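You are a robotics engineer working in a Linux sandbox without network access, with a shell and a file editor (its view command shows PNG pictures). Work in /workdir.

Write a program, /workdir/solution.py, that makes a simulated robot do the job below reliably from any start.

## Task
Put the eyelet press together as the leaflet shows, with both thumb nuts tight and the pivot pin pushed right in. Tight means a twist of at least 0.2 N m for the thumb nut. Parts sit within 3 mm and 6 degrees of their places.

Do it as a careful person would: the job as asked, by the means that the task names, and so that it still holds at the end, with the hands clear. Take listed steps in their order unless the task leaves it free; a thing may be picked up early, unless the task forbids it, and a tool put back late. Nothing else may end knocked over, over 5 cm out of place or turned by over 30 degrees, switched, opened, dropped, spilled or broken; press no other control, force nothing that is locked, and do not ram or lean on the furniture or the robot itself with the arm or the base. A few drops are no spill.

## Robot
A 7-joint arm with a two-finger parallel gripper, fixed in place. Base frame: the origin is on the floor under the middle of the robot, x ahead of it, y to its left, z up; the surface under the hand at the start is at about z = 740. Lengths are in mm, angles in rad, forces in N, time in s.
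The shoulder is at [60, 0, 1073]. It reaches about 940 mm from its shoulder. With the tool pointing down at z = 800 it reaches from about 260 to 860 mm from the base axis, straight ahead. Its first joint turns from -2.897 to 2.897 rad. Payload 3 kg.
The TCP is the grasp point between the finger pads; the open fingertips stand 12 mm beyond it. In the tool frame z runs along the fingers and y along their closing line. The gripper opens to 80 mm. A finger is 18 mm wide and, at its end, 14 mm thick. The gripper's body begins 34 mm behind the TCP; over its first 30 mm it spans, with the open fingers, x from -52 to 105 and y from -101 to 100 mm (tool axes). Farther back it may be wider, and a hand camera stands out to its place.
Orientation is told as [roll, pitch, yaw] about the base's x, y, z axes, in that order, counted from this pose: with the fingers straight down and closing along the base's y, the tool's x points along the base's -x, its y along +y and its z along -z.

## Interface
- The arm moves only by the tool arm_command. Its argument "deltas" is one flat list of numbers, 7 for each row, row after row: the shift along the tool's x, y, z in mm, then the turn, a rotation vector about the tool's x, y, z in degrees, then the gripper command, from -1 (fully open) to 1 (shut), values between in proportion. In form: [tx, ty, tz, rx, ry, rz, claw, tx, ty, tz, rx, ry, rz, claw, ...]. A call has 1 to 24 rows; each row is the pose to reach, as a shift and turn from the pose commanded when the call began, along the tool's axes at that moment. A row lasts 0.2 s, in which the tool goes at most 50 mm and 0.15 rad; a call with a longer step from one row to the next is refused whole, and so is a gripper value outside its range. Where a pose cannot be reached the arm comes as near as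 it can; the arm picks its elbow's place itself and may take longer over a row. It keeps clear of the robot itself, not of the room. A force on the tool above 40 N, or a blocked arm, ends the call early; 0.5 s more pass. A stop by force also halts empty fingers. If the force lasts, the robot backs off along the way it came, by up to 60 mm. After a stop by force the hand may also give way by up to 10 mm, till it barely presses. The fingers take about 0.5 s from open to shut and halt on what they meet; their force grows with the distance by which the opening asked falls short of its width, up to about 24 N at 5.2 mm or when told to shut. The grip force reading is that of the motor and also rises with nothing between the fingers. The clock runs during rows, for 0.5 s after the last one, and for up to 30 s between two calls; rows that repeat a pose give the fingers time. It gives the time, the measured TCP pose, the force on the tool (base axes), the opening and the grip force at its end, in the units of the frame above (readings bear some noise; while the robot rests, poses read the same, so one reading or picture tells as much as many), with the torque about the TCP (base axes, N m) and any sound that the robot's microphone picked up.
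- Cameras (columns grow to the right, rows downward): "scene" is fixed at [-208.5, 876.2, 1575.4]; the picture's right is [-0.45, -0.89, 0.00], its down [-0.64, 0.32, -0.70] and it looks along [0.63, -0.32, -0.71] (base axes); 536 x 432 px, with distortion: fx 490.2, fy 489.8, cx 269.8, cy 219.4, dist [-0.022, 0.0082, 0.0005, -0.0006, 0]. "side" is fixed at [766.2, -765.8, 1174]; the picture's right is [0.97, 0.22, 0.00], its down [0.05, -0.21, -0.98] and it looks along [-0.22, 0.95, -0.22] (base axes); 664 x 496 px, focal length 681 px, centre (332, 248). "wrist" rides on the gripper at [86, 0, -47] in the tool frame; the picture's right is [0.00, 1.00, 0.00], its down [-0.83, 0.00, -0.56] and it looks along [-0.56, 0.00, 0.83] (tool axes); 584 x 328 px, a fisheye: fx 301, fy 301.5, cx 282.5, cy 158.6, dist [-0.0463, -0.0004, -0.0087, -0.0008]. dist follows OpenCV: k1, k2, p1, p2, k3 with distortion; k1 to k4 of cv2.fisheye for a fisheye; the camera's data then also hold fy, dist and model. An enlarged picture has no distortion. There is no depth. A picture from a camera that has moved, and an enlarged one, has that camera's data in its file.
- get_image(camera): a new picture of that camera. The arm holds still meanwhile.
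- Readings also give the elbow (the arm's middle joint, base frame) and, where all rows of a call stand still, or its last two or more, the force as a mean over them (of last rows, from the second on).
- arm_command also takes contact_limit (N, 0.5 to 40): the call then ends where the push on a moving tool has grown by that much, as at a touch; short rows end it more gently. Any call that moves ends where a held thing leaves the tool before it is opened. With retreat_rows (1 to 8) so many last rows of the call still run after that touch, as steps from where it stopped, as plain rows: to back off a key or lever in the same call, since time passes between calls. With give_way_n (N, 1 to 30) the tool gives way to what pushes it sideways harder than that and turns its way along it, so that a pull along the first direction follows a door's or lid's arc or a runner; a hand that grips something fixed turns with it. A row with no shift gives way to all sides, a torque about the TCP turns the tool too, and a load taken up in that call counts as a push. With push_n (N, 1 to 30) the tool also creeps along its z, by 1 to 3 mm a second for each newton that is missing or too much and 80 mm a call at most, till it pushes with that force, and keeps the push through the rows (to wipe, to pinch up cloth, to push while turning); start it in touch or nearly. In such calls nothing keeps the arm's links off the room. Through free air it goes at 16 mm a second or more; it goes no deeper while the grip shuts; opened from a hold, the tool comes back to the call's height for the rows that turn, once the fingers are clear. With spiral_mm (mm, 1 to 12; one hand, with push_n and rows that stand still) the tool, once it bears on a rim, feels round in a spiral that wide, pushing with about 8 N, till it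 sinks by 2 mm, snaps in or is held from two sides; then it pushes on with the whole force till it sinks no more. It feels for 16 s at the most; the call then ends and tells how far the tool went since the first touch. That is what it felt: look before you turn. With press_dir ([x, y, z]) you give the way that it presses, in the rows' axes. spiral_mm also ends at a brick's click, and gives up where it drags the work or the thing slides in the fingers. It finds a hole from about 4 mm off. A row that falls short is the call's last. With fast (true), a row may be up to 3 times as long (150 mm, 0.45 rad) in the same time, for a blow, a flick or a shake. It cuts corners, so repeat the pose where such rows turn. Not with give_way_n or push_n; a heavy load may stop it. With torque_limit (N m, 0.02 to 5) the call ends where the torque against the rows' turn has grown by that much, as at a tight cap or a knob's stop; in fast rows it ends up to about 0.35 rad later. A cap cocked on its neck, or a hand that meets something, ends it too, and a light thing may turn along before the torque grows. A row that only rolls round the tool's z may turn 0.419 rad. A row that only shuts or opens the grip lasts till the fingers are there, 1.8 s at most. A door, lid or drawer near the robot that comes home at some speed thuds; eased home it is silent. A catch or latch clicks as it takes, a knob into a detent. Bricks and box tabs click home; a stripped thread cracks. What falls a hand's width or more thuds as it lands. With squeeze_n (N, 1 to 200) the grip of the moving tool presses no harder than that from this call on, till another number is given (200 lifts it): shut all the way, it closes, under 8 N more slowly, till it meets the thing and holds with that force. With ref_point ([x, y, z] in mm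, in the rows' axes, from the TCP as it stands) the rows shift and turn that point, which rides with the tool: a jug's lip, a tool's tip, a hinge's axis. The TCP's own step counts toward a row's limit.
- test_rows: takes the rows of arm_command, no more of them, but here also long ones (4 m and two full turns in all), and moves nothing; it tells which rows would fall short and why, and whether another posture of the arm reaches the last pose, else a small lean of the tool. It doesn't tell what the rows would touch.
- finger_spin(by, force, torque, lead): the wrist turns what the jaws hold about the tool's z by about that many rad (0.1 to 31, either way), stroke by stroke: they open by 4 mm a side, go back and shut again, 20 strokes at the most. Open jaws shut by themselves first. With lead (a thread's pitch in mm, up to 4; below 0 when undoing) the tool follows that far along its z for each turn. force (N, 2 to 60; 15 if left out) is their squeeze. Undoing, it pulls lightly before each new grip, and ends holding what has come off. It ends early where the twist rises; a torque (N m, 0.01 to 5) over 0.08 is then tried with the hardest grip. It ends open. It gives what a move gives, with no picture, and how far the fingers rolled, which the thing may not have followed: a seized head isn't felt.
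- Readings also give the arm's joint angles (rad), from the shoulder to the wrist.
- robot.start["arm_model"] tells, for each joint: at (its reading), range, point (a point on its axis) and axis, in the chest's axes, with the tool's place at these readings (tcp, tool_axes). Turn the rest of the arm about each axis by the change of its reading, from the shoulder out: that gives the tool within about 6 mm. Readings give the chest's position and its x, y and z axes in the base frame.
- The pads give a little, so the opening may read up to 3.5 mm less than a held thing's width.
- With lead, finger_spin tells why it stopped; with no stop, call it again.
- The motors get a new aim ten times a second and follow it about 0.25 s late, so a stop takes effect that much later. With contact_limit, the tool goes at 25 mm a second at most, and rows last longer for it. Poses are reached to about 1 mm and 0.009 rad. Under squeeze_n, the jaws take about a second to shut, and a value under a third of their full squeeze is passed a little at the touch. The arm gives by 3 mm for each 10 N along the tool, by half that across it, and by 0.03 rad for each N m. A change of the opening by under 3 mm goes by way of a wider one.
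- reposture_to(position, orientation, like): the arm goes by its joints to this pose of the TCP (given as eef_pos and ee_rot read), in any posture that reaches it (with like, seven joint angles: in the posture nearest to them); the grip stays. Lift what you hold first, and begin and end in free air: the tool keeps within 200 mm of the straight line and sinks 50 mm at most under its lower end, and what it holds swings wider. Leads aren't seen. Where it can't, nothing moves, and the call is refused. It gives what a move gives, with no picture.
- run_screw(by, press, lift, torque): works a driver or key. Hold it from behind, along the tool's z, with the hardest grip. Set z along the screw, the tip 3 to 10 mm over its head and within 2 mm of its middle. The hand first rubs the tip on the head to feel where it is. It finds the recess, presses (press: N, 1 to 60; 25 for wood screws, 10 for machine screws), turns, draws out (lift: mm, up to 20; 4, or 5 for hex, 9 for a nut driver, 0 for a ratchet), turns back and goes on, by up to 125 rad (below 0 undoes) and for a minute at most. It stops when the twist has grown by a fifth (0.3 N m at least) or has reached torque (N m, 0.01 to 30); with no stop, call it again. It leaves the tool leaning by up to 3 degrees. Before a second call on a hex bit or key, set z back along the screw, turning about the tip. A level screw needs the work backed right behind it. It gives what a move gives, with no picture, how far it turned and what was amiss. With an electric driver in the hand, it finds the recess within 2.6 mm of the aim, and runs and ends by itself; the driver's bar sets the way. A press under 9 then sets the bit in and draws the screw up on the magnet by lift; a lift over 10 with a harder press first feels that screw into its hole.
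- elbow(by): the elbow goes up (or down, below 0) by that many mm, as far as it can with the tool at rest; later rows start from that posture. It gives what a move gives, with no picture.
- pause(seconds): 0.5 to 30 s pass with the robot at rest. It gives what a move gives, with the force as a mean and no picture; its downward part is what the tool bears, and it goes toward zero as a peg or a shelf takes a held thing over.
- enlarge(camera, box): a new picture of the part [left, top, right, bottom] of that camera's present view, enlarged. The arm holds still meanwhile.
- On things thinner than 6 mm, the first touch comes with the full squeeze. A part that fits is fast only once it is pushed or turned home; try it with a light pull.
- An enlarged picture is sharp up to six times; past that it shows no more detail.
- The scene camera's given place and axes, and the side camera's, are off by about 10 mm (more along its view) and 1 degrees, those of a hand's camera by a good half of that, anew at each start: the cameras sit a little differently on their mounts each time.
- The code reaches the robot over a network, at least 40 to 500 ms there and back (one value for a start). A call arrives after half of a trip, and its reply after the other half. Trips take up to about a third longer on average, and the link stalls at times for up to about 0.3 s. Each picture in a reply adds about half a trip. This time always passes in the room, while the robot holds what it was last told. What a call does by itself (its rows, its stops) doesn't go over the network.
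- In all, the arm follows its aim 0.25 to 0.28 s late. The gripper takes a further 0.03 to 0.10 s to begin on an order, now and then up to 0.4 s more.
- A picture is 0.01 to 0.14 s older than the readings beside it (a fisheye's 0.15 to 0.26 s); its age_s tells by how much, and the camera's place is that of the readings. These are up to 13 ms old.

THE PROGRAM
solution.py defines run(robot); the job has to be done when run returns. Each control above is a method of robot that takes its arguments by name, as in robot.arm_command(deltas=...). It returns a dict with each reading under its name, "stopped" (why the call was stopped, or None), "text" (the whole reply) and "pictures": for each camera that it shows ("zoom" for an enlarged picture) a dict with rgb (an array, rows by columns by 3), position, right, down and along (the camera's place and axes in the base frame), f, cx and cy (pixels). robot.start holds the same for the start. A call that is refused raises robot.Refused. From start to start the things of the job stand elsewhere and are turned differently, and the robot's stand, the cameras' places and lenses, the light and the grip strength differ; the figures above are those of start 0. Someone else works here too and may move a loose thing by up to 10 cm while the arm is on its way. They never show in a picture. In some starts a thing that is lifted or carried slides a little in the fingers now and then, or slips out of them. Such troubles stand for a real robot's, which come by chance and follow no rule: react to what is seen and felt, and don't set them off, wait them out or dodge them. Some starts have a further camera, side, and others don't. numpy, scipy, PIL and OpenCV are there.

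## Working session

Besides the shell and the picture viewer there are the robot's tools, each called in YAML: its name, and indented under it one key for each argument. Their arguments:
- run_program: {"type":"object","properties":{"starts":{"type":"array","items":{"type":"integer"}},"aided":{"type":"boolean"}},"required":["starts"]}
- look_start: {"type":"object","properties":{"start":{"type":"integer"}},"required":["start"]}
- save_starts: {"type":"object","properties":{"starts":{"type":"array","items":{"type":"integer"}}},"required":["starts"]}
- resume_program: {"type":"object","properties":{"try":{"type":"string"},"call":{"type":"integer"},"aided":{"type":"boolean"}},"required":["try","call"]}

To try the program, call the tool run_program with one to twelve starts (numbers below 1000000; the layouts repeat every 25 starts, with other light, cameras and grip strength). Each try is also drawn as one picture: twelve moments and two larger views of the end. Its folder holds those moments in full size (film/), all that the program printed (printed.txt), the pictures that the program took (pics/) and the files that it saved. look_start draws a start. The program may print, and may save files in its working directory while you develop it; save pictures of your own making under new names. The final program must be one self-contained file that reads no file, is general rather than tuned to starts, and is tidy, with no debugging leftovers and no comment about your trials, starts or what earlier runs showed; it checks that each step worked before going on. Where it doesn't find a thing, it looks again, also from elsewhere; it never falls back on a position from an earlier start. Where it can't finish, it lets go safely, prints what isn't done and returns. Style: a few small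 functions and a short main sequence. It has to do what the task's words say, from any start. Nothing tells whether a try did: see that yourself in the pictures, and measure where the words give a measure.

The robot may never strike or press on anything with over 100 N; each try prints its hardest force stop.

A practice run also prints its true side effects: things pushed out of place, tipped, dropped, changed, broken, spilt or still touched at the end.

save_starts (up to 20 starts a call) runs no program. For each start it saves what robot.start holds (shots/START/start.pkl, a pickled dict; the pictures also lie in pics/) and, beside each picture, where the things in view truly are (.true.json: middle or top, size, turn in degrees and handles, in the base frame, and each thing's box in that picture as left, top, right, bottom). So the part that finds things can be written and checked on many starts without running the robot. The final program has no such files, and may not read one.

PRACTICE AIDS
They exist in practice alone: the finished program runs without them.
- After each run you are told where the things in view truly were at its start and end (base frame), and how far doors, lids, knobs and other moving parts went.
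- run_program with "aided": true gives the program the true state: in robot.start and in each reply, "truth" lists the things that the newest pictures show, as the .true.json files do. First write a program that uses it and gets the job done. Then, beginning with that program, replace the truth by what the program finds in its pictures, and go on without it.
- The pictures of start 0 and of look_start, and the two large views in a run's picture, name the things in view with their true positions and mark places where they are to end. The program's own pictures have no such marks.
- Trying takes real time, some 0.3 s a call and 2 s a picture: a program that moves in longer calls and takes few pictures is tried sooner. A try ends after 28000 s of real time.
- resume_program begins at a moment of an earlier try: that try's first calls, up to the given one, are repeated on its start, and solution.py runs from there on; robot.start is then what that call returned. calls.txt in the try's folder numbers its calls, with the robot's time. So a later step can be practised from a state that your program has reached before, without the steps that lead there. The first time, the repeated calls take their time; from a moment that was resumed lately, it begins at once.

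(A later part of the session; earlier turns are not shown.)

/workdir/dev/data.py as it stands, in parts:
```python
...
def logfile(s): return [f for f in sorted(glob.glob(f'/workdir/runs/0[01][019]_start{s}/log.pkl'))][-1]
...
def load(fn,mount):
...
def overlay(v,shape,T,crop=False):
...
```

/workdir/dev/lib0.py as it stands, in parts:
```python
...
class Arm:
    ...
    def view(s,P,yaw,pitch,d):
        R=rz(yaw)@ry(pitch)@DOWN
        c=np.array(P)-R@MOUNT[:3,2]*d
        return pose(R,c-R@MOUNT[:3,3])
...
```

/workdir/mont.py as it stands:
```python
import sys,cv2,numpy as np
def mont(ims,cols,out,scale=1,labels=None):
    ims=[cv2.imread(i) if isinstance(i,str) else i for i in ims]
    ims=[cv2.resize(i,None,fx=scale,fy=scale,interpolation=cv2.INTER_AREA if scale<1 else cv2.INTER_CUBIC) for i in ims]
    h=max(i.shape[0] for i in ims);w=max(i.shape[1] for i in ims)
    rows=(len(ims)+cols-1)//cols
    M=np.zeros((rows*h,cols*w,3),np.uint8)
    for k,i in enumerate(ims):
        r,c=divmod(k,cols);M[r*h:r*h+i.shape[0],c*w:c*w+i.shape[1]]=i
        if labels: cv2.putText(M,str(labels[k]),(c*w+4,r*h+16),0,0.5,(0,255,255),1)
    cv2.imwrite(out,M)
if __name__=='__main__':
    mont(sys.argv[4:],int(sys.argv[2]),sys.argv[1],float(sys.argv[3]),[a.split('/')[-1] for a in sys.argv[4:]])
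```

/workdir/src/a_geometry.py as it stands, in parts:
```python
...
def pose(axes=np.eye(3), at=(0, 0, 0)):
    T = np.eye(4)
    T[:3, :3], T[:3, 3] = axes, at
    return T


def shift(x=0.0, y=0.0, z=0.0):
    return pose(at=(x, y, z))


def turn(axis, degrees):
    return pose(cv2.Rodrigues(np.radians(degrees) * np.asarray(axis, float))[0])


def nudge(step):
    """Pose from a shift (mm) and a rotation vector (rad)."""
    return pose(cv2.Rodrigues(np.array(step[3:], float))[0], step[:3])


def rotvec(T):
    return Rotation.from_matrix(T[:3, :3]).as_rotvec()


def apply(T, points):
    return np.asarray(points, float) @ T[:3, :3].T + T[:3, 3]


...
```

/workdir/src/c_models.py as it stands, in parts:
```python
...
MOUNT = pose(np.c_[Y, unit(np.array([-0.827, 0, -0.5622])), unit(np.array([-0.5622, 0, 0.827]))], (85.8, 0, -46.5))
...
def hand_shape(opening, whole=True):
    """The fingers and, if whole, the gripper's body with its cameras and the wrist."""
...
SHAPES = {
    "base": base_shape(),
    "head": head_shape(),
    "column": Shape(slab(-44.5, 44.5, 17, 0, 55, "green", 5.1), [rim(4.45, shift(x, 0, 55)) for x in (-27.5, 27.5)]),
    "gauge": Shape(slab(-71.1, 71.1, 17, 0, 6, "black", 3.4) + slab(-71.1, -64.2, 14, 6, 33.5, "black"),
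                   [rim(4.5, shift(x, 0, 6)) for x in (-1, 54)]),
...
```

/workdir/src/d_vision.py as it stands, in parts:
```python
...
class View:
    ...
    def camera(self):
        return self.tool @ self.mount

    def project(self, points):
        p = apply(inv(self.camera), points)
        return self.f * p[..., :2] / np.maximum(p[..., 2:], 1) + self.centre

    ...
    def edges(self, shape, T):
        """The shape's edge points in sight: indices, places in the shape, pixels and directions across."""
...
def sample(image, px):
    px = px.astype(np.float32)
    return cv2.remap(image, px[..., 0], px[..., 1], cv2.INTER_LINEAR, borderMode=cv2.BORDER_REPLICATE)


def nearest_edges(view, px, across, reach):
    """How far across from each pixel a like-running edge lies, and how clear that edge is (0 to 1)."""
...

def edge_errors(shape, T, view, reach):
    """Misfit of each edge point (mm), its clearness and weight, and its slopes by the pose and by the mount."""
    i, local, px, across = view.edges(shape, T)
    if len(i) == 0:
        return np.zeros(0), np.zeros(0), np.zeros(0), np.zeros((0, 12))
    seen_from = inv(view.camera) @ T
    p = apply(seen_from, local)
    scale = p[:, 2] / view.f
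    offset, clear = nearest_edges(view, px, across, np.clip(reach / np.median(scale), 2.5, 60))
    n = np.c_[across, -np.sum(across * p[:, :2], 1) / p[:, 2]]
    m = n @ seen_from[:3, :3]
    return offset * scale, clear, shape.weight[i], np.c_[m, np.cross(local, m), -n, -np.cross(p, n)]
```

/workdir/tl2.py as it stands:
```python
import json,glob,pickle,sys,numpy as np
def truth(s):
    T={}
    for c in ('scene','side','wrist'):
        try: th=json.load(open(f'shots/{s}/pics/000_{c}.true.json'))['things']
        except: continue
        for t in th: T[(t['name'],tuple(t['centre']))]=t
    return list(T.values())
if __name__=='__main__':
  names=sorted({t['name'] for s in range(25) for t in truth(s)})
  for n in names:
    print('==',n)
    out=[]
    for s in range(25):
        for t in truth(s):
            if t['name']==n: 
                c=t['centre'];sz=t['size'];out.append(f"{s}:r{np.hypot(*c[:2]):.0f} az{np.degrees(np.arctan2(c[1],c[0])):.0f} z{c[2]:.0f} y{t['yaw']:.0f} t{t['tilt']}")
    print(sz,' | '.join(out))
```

View /workdir/m.png

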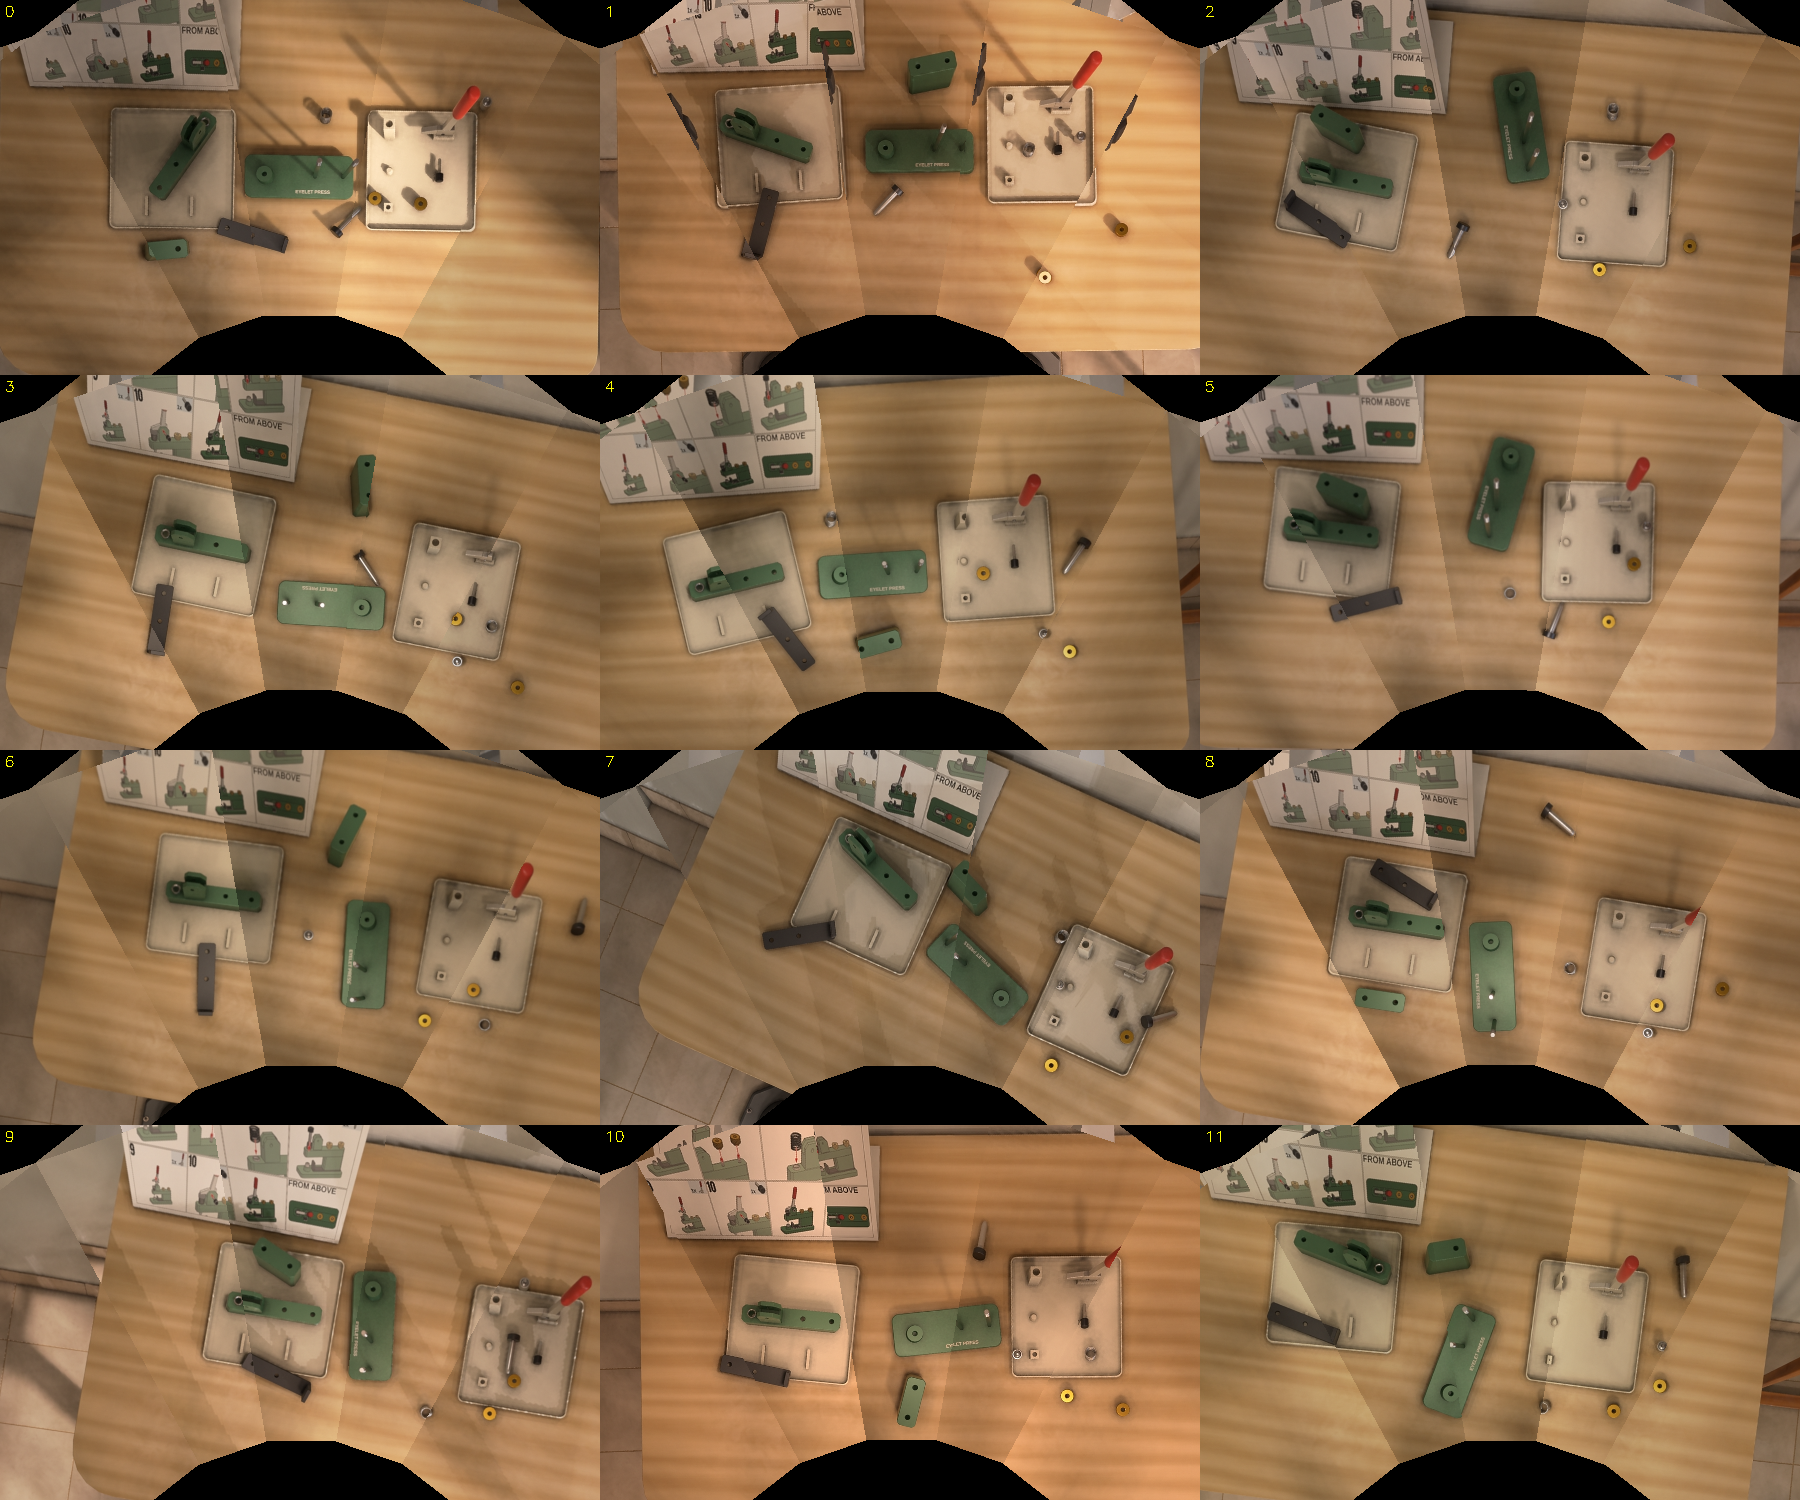

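View /workdir/m2.png

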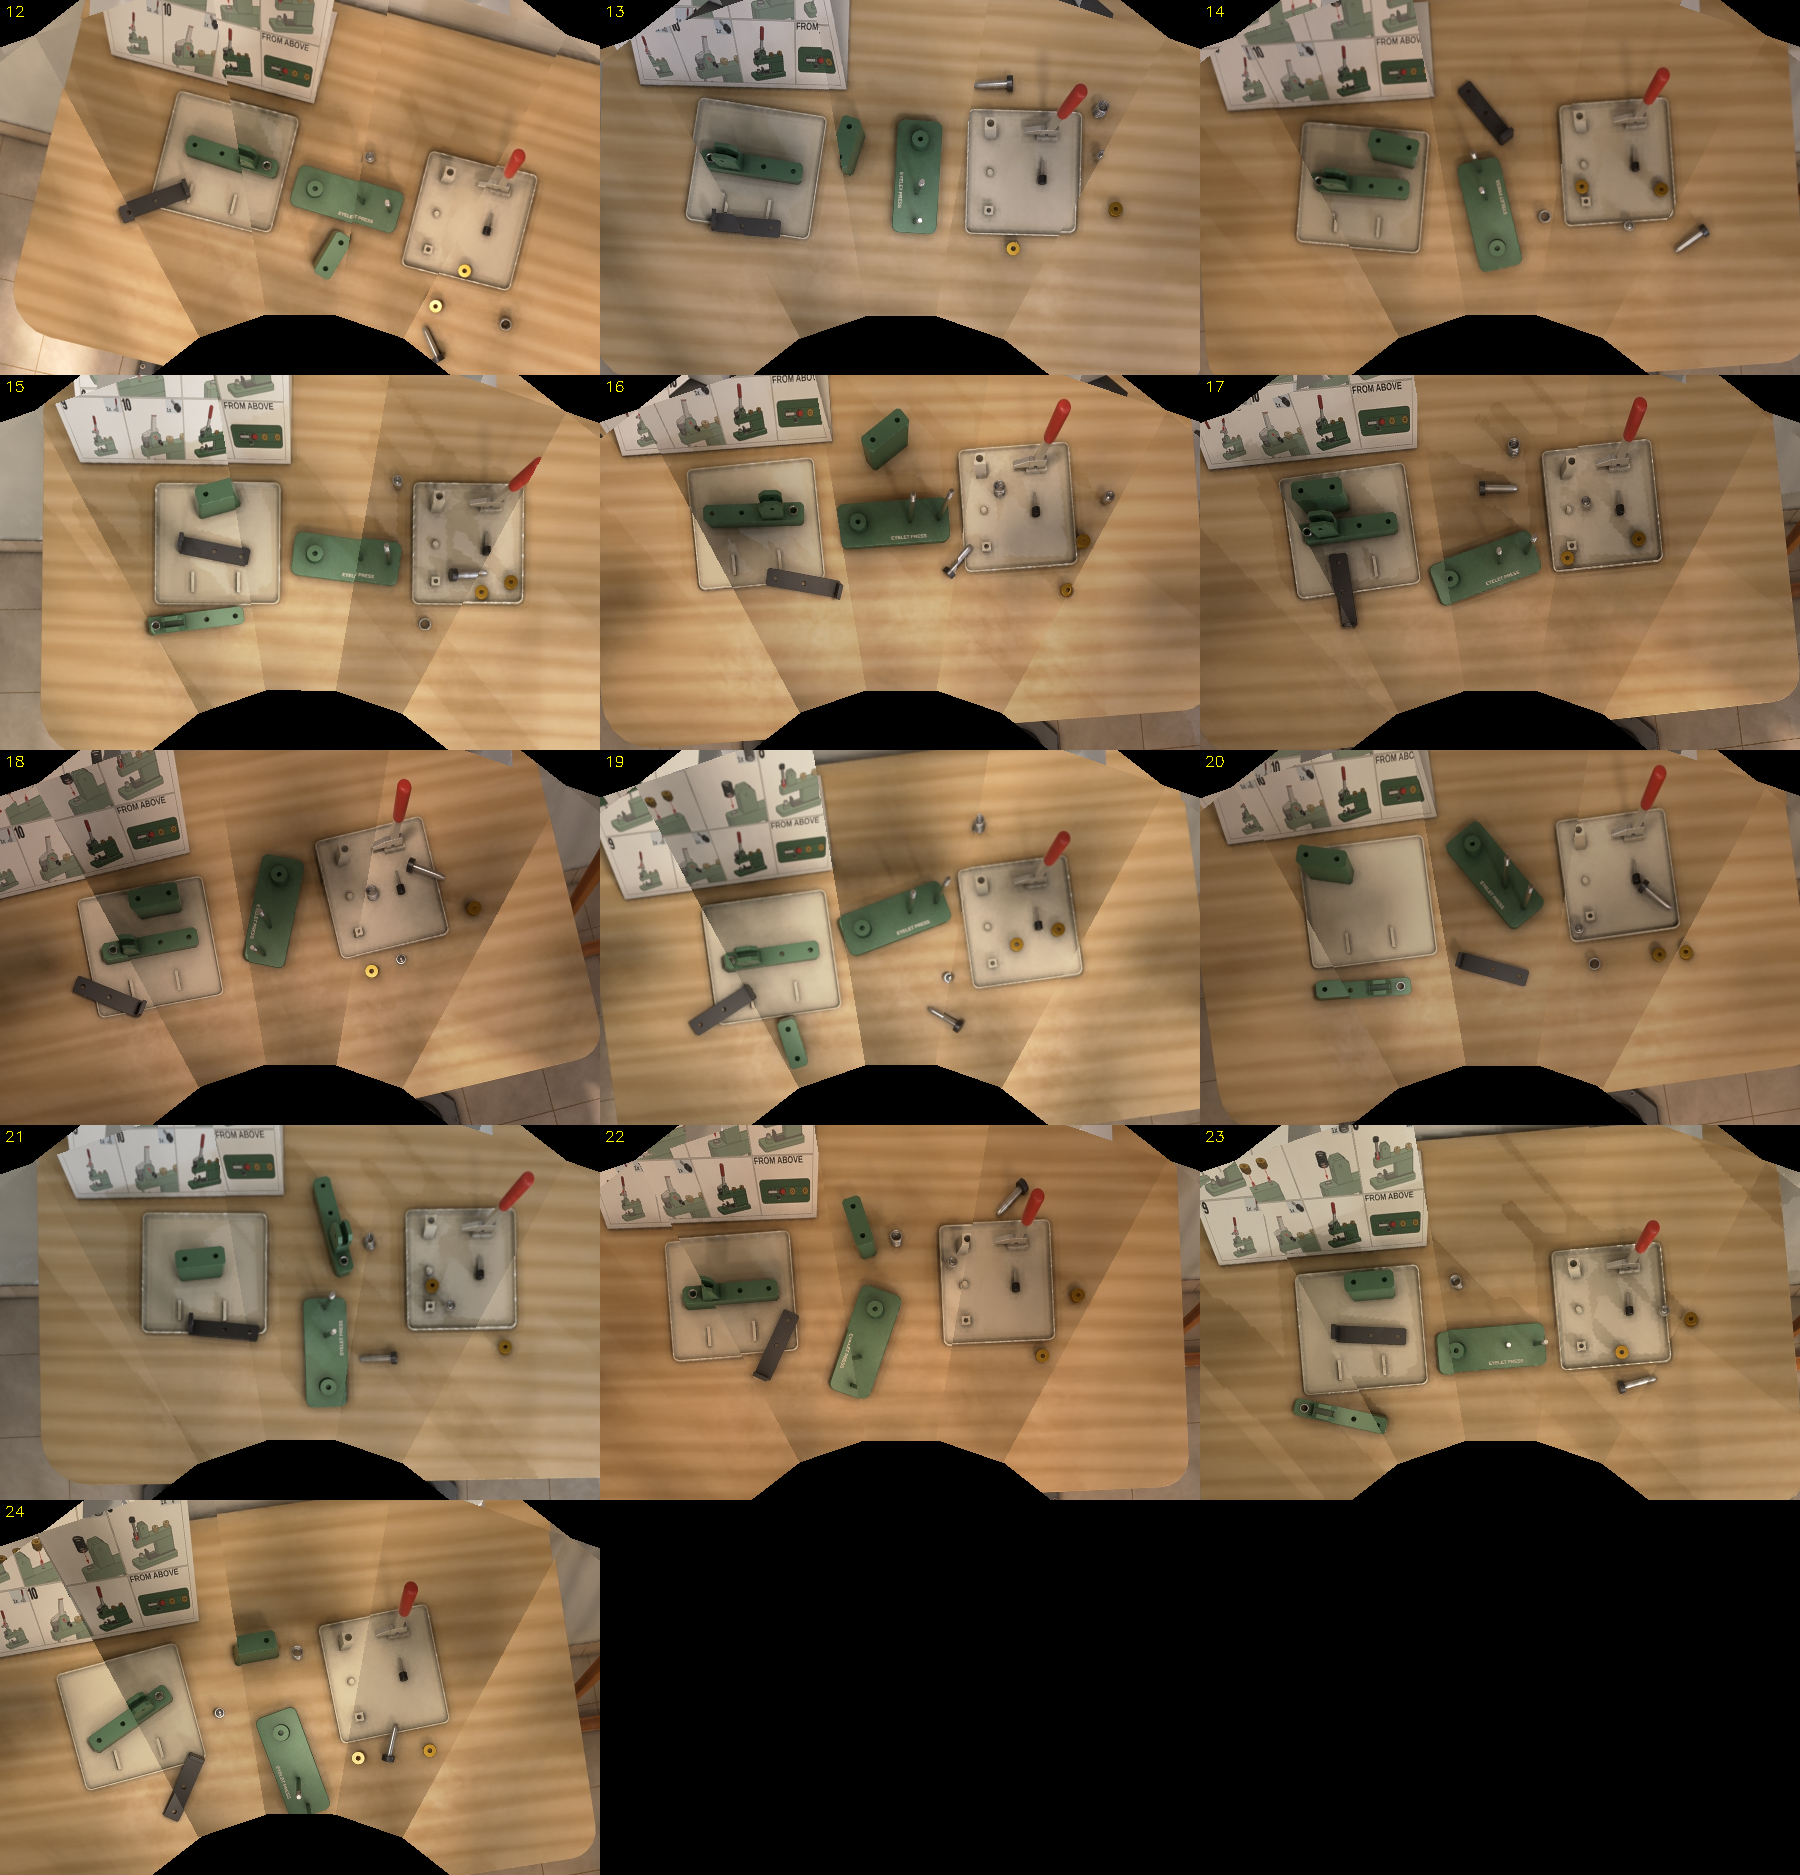

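```bash
cd /workdir && python - <<'EOF'
import re
s=open('src/d_vision.py').read()
i=s.index('def edge_errors')
s=s[:i]+'''def edge_errors(shape, T, view, reach):
    """For each edge point in sight: its misfit (mm), clearness, weight, place, and the way that the misfit runs."""
    i, local, px, across = view.edges(shape, T)
    if len(i) == 0:
        return np.zeros(0), np.zeros(0), np.zeros(0), local, local
    p = apply(inv(view.camera) @ T, local)
    scale = p[:, 2] / view.f
    offset, clear = nearest_edges(view, px, across, np.clip(reach / np.median(scale), 2.5, 60))
    way = np.c_[across, -np.sum(across * p[:, :2], 1) / p[:, 2]] @ view.camera[:3, :3].T
    return offset * scale, clear, shape.weight[i], apply(T, local), way


def slopes(frame, places, ways):
    """How the misfits change with a small shift and turn in this frame."""
    ways = ways @ frame[:3, :3]
    return np.c_[ways, np.cross(apply(inv(frame), places), ways)]


def robust_step(A, errors, weights, reach, so_far, spread):
    """Least squares that passes over stray edges and stays within about the spread (mm, degrees) of the guess."""
    prior = (0.4 / np.multiply(spread, np.resize([1, 1, 1, *np.radians([1, 1, 1])], len(spread)))) ** 2
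    step = np.zeros(len(spread))
    for _ in range(4):
        w = weights / (1 + ((errors - A @ step) * 2.5 / reach) ** 2) ** 2
        step = np.linalg.solve(A.T @ (A * w[:, None]) + np.diag(prior), A.T @ (w * errors) - prior * so_far)
    return step


def narrowing(reach):
    return [r for r in (12, 9, 7, 5, 4, 3, 2.4, 1.8, 1.3, 1, 0.8, 0.7) if r <= reach]


def fit(shape, T, views, spread, reach, frame=None):
    """The pose near T that lays the shape's edges on those of the pictures, and how well it does (0 to 1)."""
    frame = shift(*apply(T, shape.middle)) if frame is None else frame
    local, so_far = inv(frame) @ T, np.zeros(6)
    for r in narrowing(reach):
        errors, clear, weight, places, ways = map(np.concatenate, zip(*(
            edge_errors(shape, frame @ local, view, r) for view in views)))
        step = robust_step(slopes(frame, places, ways), errors, clear * weight, r, so_far, spread)
        frame, so_far = frame @ nudge(step), so_far + step
    return frame @ local, np.sum(weight * clear * np.exp(-(errors / 0.8) ** 2)) / (weight.sum() + 8)
'''
open('src/d_vision.py','w').write(s)
EOF
cat > dev/col.py <<'EOF'
exec(open('/workdir/dev/data.py').read())
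from tl2 import truth
print([t for t in truth(3) if 'ram' in t['name'] or 'leaf' in t['name'] or 'gauge' in t['name']])
R={}
for s in range(25):
    st,V,tr=load(logfile(s),MOUNT.copy())
    for t in tr.values():
        n=t['name'];T=shift(*t['centre'])@turn(Z,t['yaw'])
        loc={'press base':(-10,10,-44),'press head':(50,0,-10),'column block':(0,0,27),'edge gauge':(25,0,-12),'press lever':(20,0,55),'thumb nut':(9,0,8),'pivot pin':(0,-14,4),'narrow cream tray':(0,30,-18),'wide cream tray':(80,-45,-2)}.get(n)
        if loc is None: continue
        for v in V['survey']:
            px=v.project(apply(T,loc))
            if (px<5).any() or (px>578).any(): continue
            r,g,b=np.log(cv2.GaussianBlur(v.rgb.astype(np.float32),(0,0),1)+6).transpose(2,0,1);c=np.dstack([(r+g+b)/3,r-g,g-b])
            med=np.median(c[::4,::4].reshape(-1,3),0)
            R.setdefault(n,[]).append(c[int(px[1]),int(px[0])]-med*[1,0,0]);R.setdefault('wood',[]).append(med)
for n,v in R.items(): print(n,len(v),*np.percentile(v,[2,10,50,90,98],axis=0).T)
EOF
python dev/col.py
```

```text
[{'name': 'edge gauge', 'centre': [504.0, 373.0, 765.0], 'size': [142.0, 34.0, 34.0], 'yaw': 10.0, 'tilt': 6, 'foot_top_z': [740.0, 790.0], 'box': [506, 102, 542, 179]}, {'name': 'press ram', 'centre': [678.0, -9.0, 749.0], 'size': [26.0, 26.0, 76.0], 'yaw': 133.0, 'tilt': 83, 'foot_top_z': [730.0, 769.0], 'box': [299, 217, 334, 244]}]
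press base 73 [-0.84 -0.58 -0.39 -0.2  -0.05] [-0.27 -0.24 -0.18 -0.11 -0.07] [0.23 0.28 0.34 0.38 0.42]
wood 623 [4.62 4.73 4.83 4.97 5.05] [0.16 0.18 0.24 0.29 0.33] [0.24 0.29 0.34 0.4  0.41]
edge gauge 65 [-1.05 -0.98 -0.73 -0.42 -0.34] [0.02 0.07 0.12 0.16 0.22] [-0.02  0.06  0.09  0.15  0.16]
column block 56 [-0.84 -0.72 -0.46 -0.14 -0.1 ] [-0.3  -0.25 -0.2  -0.06  0.13] [0.12 0.25 0.34 0.4  0.41]
press head 65 [-0.83 -0.62 -0.47 -0.21 -0.03] [-0.3  -0.25 -0.21 -0.14 -0.09] [0.23 0.27 0.34 0.4  0.41]
press lever 40 [-1.16 -0.91 -0.64 -0.21  0.32] [0.04 0.17 0.98 1.11 1.14] [0.02 0.17 0.28 0.4  0.46]
pivot pin 65 [-1.59 -1.39 -1.12 -0.27  0.25] [0.08 0.11 0.16 0.25 0.28] [0.06 0.08 0.18 0.26 0.31]
thumb nut 120 [-1.2  -0.91 -0.49  0.06  0.25] [0.12 0.22 0.34 0.42 0.47] [0.26 0.42 1.05 1.28 1.41]
narrow cream tray 66 [-0.06  0.04  0.23  0.36  0.42] [0.07 0.09 0.14 0.19 0.24] [0.12 0.17 0.21 0.25 0.27]
wide cream tray 73 [-0.12  0.04  0.26  0.36  0.48] [0.06 0.07 0.14 0.19 0.24] [0.09 0.17 0.2  0.24 0.27]
```

```bash
cd /workdir && cat > dev/t1.py <<'EOF'
exec(open('/workdir/dev/data.py').read())
st,V,tr=load(logfile(15),MOUNT.copy())
v=V['survey'][3];v2=V['survey'][1]
t=tr['narrow cream tray'];T=shift(*t['centre'][:2],739.5)@turn(Z,t['yaw'])
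T,sc=fit(SHAPES['narrow tray'],T,[v2],[9,9,1,.1,.1,3],9);print(T,sc)
a=overlay(v2,SHAPES['narrow tray'],T,crop=900)
mont([a,cv2.resize(v.rgb[284:,100:500,::-1],None,fx=2.5,fy=2.5,interpolation=cv2.INTER_CUBIC)],2,'/workdir/m.png')
EOF
python dev/t1.py; python - <<'EOF'
import pickle
for r in ('006','007'):
    st,log=pickle.load(open(f'/workdir/runs/{r}_start4/log.pkl','rb'))
    print([(i,l[4]) for i,l in enumerate(log) if l[0]=='enlarge'])
print(st['arm_model'])
EOF
```

```text
[[  0.7    0.71   0.   737.78]
 [ -0.71   0.7   -0.   270.4 ]
 [ -0.     0.     1.   741.3 ]
 [  0.     0.     0.     1.  ]] 0.4134889319179469
[(1, 'press base'), (3, 'press base'), (5, 'press base'), (7, 'press base'), (9, 'press base'), (11, 'press base'), (13, 'press base'), (15, 'press base'), (17, 'press base'), (19, 'press base'), (21, 'column block'), (23, 'column block'), (25, 'column block'), (27, 'column block'), (29, 'column block'), (31, 'edge gauge'), (33, 'edge gauge'), (35, 'edge gauge'), (37, 'edge gauge'), (39, 'edge gauge'), (41, 'press head'), (43, 'press head'), (45, 'press head'), (47, 'press head'), (49, 'press head'), (51, 'return spring'), (53, 'return spring'), (55, 'return spring'), (57, 'return spring'), (59, 'return spring'), (61, 'press lever'), (63, 'press lever'), (65, 'press lever'), (67, 'press lever'), (69, 'press lever'), (71, 'pivot pin'), (73, 'pivot pin'), (75, 'pivot pin'), (77, 'pivot pin'), (79, 'pivot pin'), (81, 'thumb nut'), (83, 'thumb nut'), (85, 'thumb nut'), (87, 'thumb nut'), (89, 'thumb nut'), (91, 'press ram'), (93, 'press ram'), (95, 'press ram'), (97, 'press ram'), (99, 'press ram'), (101, 'lower die'), (103, 'lower die'), (105, 'lower die'), (107, 'lower die'), (109, 'lower die')]
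[(1, 'early'), (4, 'press base'), (6, 'small'), (8, 'small'), (10, 'small'), (12, 'small'), (14, 'small'), (16, 'small'), (18, 'early'), (21, 'press base'), (23, 'early'), (26, 'press base'), (28, 'early'), (31, 'press base'), (35, 'press base'), (39, 'press base'), (43, 'press base'), (47, 'press base'), (51, 'press base'), (53, 'hand'), (54, 'hand'), (55, 'hand'), (56, 'hand'), (58, 'fingers'), (60, 'fingers'), (62, 'fingers'), (64, 'fingers'), (66, 'hand'), (67, 'hand'), (68, 'hand'), (69, 'hand'), (72, 'press head'), (74, 'press head'), (76, 'press head'), (78, 'press head'), (80, 'press head'), (82, 'press head'), (85, 'press lever'), (87, 'press lever'), (89, 'press lever'), (91, 'press lever'), (93, 'press lever'), (95, 'press lever')]
{'at': [0.5051, -0.62012, 0.00367, 2.6145, 0.00244, 1.14738, 0.50754], 'range': [[-2.86234, 2.86234], [-1.72788, 1.72788], [-2.86234, 2.86234], [0.10472, 3.03687], [-2.86234, 2.86234], [-0.57596, 3.12414], [-3.64774, 2.07694]], 'point': [[60.0, 0.0, 0.0], [60.0, 0.0, 0.0], [-100.7, -88.9, 257.2], [-42.1, -56.1, 305.1], [293.4, 130.5, 222.5], [293.4, 130.5, 222.5], [370.4, 173.3, 115.5]], 'axis': [[0.0, 0.0, 1.0], [-0.4839, 0.8751, 0.0], [-0.5086, -0.2813, 0.8138], [-0.4865, 0.8737, -0.0021], [0.7969, 0.4428, -0.411], [-0.4857, 0.8741, 0.0001], [-0.0001, 0.0001, -1.0]], 'slides': [False, False, False, False, False, False, False], 'tcp': [370.4, 173.3, 15.5], 'tool_axes': [[-1.0, 0.0004, 0.0001], [0.0004, 1.0, 0.0001], [-0.0001, 0.0001, -1.0]]}
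```

View /workdir/m.png

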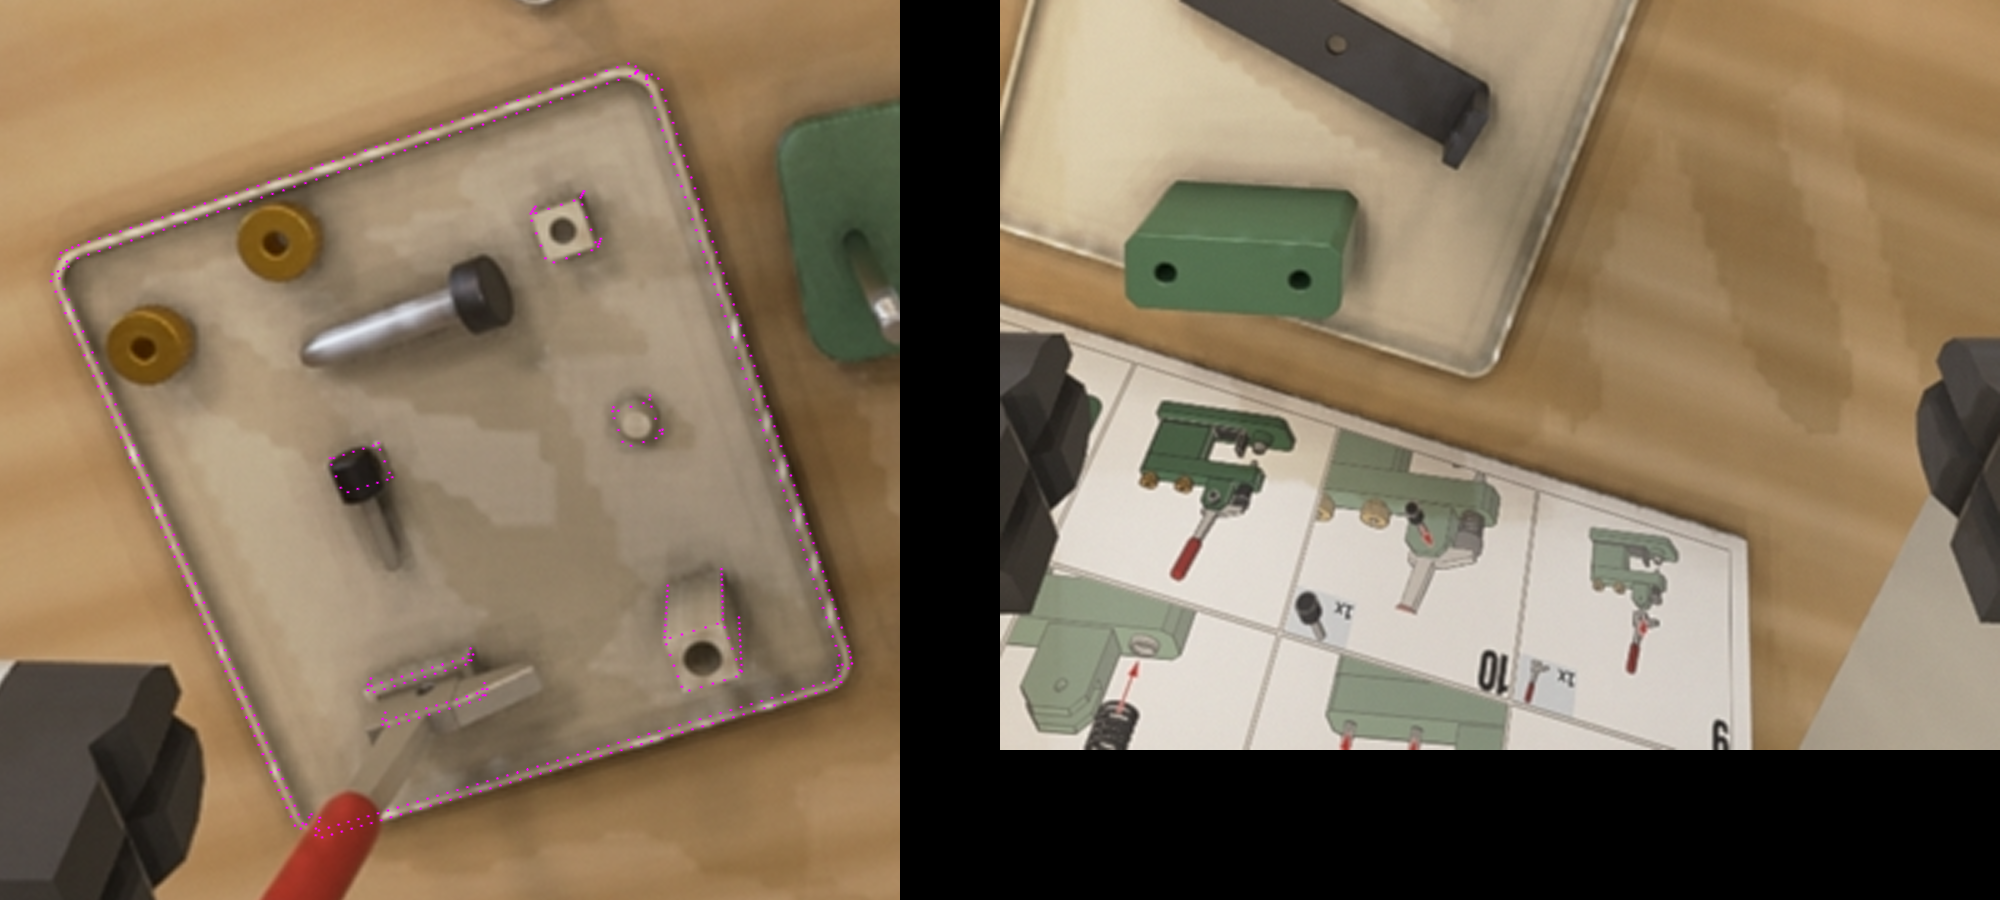

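```bash
cd /workdir && cat >> src/d_vision.py <<'EOF'


def calibrate(mount, base, views, finger_views):
    """Corrects the camera's mount in place, from pictures of the base and of the fingers; gives the base's pose."""
    so_far, fingers = np.zeros(12), [hand_shape(view.opening, whole=False) for view in finger_views]
    for r in [12, 12] + narrowing(12):
        rows = []
        for view, shape in zip(views + finger_views, [SHAPES["base"]] * len(views) + fingers):
            errors, clear, weight, places, ways = edge_errors(shape, base if view in views else view.tool, view, r)
            A = np.c_[slopes(base, places, ways) * (view in views), -slopes(view.camera, places, ways)]
            rows.append((A, errors, clear * weight))
        step = robust_step(*map(np.concatenate, zip(*rows)), r, so_far, [20, 20, 5, 0.05, 0.05, 5, 4, 4, 4, 1, 1, 1])
        base, mount[:], so_far = base @ nudge(step[:6]), mount @ nudge(step[6:]), so_far + step
    return base
EOF
cat > dev/t2.py <<'EOF'
exec(open('/workdir/dev/data.py').read())
ims=[]
for s in range(25):
    out=[]
    for k in (0,1):
        mount=MOUNT.copy()
        st,V,tr=load(logfile(s),mount);t=tr['press base'];t0=time.time()
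        B=shift(*t['centre'][:2],739.5)@turn(Z,t['yaw'])
        for v in V['base']+V['survey']: v.screens=[(hand_shape(80,False),v.tool)]
        B=calibrate(mount,B,V['base']+V['survey'][1:4],[])
        if k: B=calibrate(mount,B,V['base']+V['survey'][1:4],V['fingers'])
        D=mount@inv(MOUNT);out+=[mount[:3,3]-MOUNT[:3,3],np.degrees(rotvec(D)),B[:3,3]-[*t['centre'][:2],740]]
        if k==0 and s<8: ims+=[overlay(v,hand_shape(v.opening,False),v.tool) for v in V['fingers'][s%3:s%3+1]]
    print(s,*out[:3],'|',out[3]-out[0],out[5],round(time.time()-t0,1))
mont(ims,4,'/workdir/m.png',.85)
EOF
python dev/t2.py
```

```text
0 [-1.63 -2.24 -4.29] [ 0.09  0.26 -0.76] [-0.07 -0.23 -1.36] | [0.34 0.26 0.33] [-0.04 -0.24 -1.37] 0.8
1 [  7.68   8.92 -11.32] [-0.14  0.24 -0.11] [-0.04 -0.26 -1.53] | [-0.04 -0.16 -0.11] [-0.04 -0.23 -1.48] 0.8
2 [-0.42  1.46 -2.26] [ 0.16 -0.46 -0.23] [-0.95 -0.66 -1.13] | [-0.15  0.19 -0.37] [-0.95 -0.69 -0.87] 0.8
3 [-4.86  3.18 -1.16] [0.02 0.21 0.16] [ 0.14  0.63 -0.25] | [ 0.26 -0.11  0.9 ] [ 0.13  0.6  -0.86] 0.7
4 [6.38 2.56 1.35] [ 0.05 -0.02 -0.38] [-0.52  0.57 -0.53] | [0.05 0.1  0.12] [-0.51  0.57 -0.58] 0.7
5 [ 0.86  0.25 -6.98] [0.49 1.05 0.62] [ 0.07  0.47 -0.66] | [0.23 0.   0.58] [ 0.08  0.49 -0.95] 0.8
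6 [ 3.93  1.03 -9.78] [-0.28  0.32  0.03] [-0.61 -0.08 -1.6 ] | [-0.18  0.05 -0.21] [-0.6  -0.08 -1.51] 0.7
7 [ 2.26 -0.23  1.25] [-0.29  0.07  0.37] [-0.88  1.   -0.32] | [-0.01 -0.16 -0.16] [-0.91  0.99 -0.27] 0.8
8 [ 1.8  -3.21  1.46] [-0.15 -0.75  0.35] [ 0.45  0.56 -0.82] | [-0.4   0.07 -0.7 ] [ 0.49  0.5  -0.43] 0.8
9 [ 3.04  1.11 -1.65] [ 0.34 -0.13  0.23] [-0.78 -1.02 -0.84] | [0.07 0.1  0.26] [-0.78 -1.04 -0.98] 0.8
10 [-1.08  4.38 -2.09] [ 0.07  0.34 -0.65] [-0.21 -0.74 -0.55] | [-0.02 -0.07 -0.05] [-0.19 -0.74 -0.54] 0.7
11 [ 0.09  8.17 10.22] [ 0.51 -0.4  -0.35] [-0.73  0.15 -3.51] | [-0.85 -1.18 -3.42] [-0.79  0.13 -2.33] 0.7
12 [ 6.91 -0.31 -7.63] [0.69 0.86 0.1 ] [ 1.02 -0.7  -1.2 ] | [ 0.24 -0.02  0.34] [ 1.03 -0.69 -1.29] 0.7
13 [-12.    -0.81  10.27] [ 0.37 -0.24 -0.15] [-0.33  0.01  0.25] | [-0.06 -0.07  0.06] [-0.36  0.01  0.17] 0.8
14 [-8.37  2.76 -0.59] [ 0.24  0.01 -0.43] [ 1.21 -0.24  0.44] | [-0.4   0.1   0.12] [ 1.18 -0.31  0.26] 0.8
15 [-3.2  -0.86  0.93] [ 0.71  0.18 -0.12] [-0.23 -0.56 -0.25] | [-0.13 -0.65 -0.45] [-0.23 -0.49 -0.4 ] 0.7
16 [-1.96 -0.91  7.95] [0.01 0.11 0.3 ] [-0.71 -0.42 -1.62] | [0.16 0.01 0.1 ] [-0.7  -0.4  -1.62] 0.8
17 [-7.02 -2.52  2.28] [0.26 0.26 0.36] [-0.03 -0.61 -1.47] | [-0.08 -0.23 -0.36] [-0.02 -0.62 -1.36] 0.8
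18 [-0.92  2.52  0.4 ] [-0.1   0.46 -0.21] [ 0.    0.35 -1.2 ] | [-0.01  0.05 -0.11] [ 0.01  0.34 -1.12] 0.8
19 [ 1.55  2.17 -1.52] [0.49 0.24 0.31] [ 0.06 -0.15 -0.55] | [-0.1  -0.48 -0.04] [ 0.05 -0.13 -0.53] 0.8
20 [-2.03  1.55 -0.92] [-0.24  0.36  0.7 ] [-0.23 -0.54 -2.44] | [-0.14 -0.12 -0.25] [-0.23 -0.54 -2.39] 0.8
21 [-3.58  0.44 -1.44] [ 0.07 -0.26  0.25] [-0.05  0.56 -0.83] | [-0.13 -0.15 -0.51] [-0.05  0.58 -0.46] 0.7
22 [ 5.03 -1.67  2.25] [ 0.54  0.23 -0.36] [ 0.86 -0.12 -2.91] | [-0.13 -0.04 -0.23] [ 0.87 -0.12 -2.77] 0.7
23 [ 2.94 -3.09 -2.01] [-0.05  0.08 -0.7 ] [-0.54  0.86 -0.28] | [ 0.07 -0.04  0.4 ] [-0.55  0.87 -0.56] 0.7
24 [-1.57 -5.21 -3.02] [0.32 0.63 0.73] [ 0.62 -0.17 -0.45] | [ 0.01 -0.18  0.91] [ 0.51 -0.08 -1.2 ] 0.7
```

View /workdir/m.png

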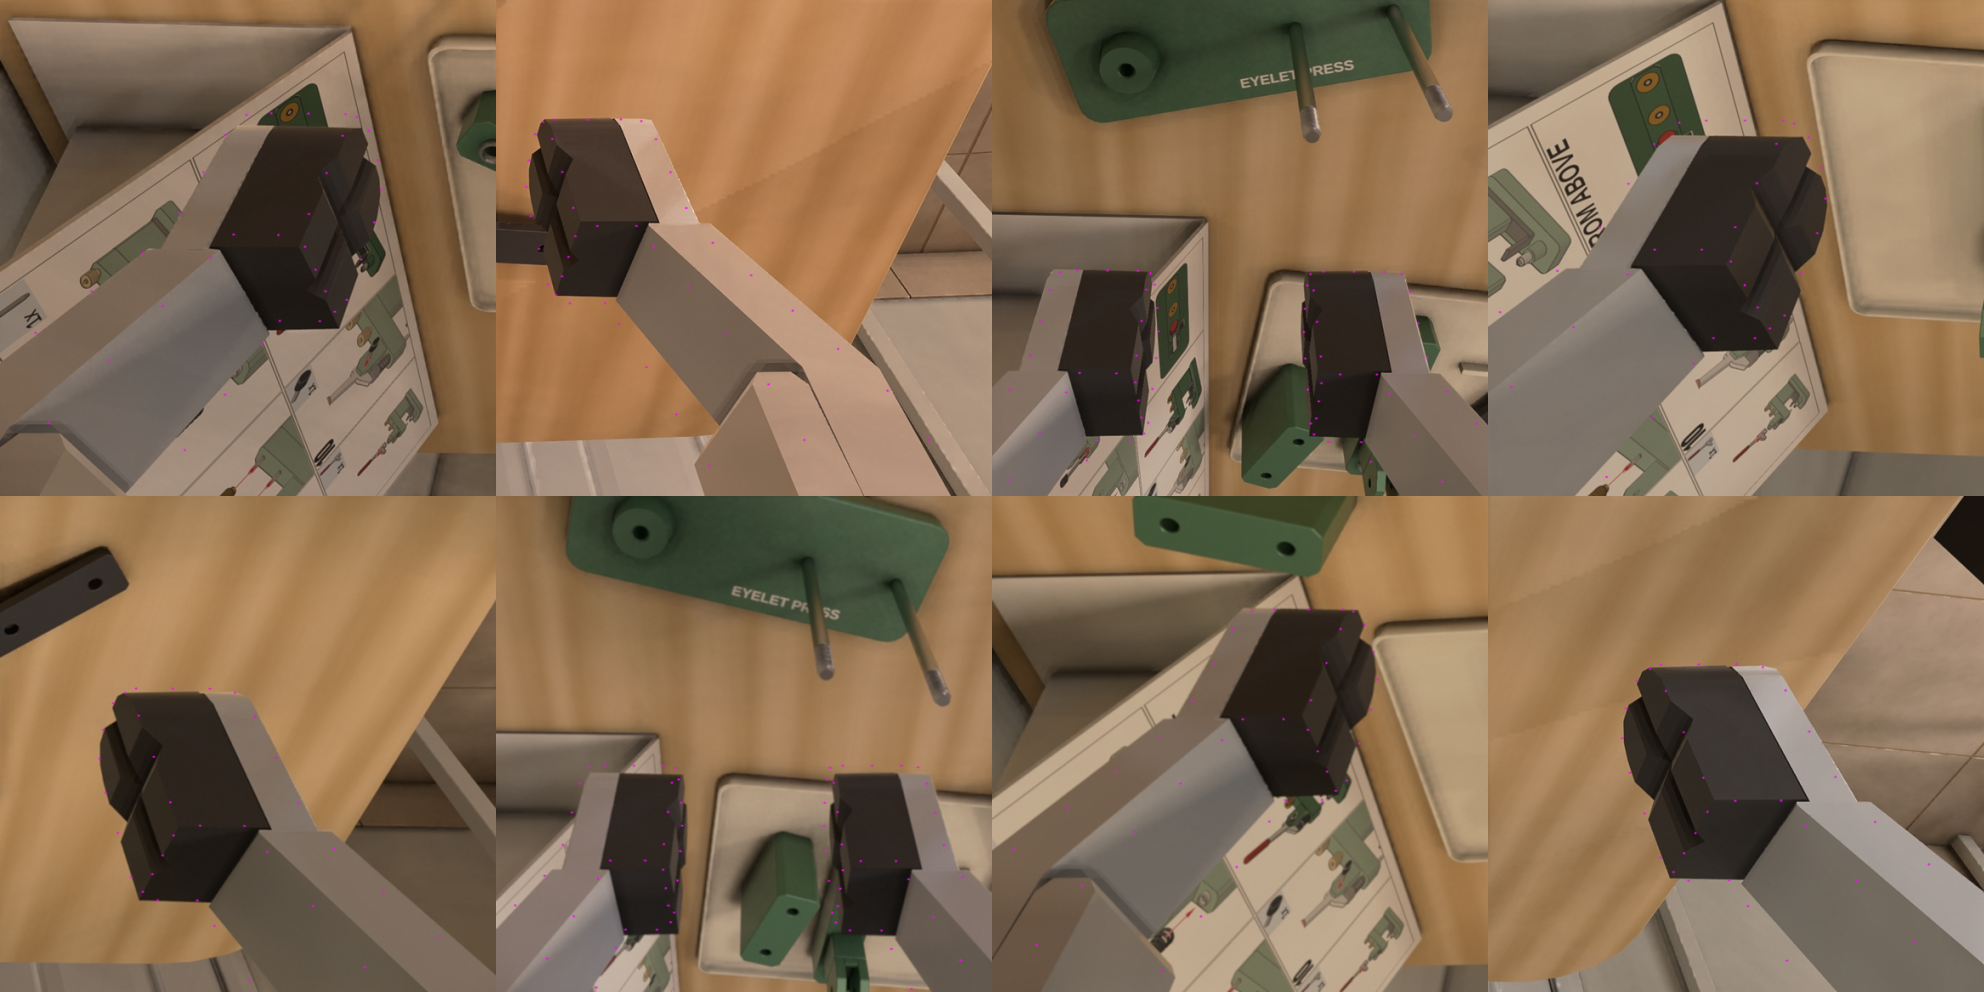

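```bash
cd /workdir && cat > dev/t3.py <<'EOF'
exec(open('/workdir/dev/data.py').read())
ims=[]
for s in (4,7,10,18):
    mount=MOUNT.copy()
    st,V,tr=load(logfile(s),mount);t=tr['press base'];t0=time.time()
    B=shift(*t['centre'][:2],739.5)@turn(Z,t['yaw'])
    for v in V['base']+V['survey']: v.screens=[(hand_shape(80,False),v.tool)]
    B=calibrate(mount,B,V['base']+V['survey'][1:4],[])
    for v,sg in zip(V['fingers'],(-1,1)):
        a,b=np.meshgrid(np.arange(-4,20,.1),np.arange(16,-6,-.1))
        P=np.dstack([0*a+9,sg*(a+v.opening/2),b])
        a,b=np.meshgrid(np.arange(-4,20,.1),np.arange(9,-14,-.1))
        P=np.r_[P,np.dstack([b,sg*(a+v.opening/2),0*a-6])]
        im=sample(v.rgb,v.project(apply(v.tool,P)))[...,::-1].copy();im=(255*(im/255)**.6).astype(np.uint8)
        for y in (0,5,10,15): im[::6,40+y*10]=(255,0,255)
        for r in (40,220,400): im[r,::6]=(255,0,255)
        ims.append(im)
    print(v.opening,V['fingers'][2].opening)
mont(ims,8,'/workdir/m.png',1)
EOF
python dev/t3.py
```

```text
80.2 23.8
80.2 23.9
79.9 24.0
79.7 24.0
```

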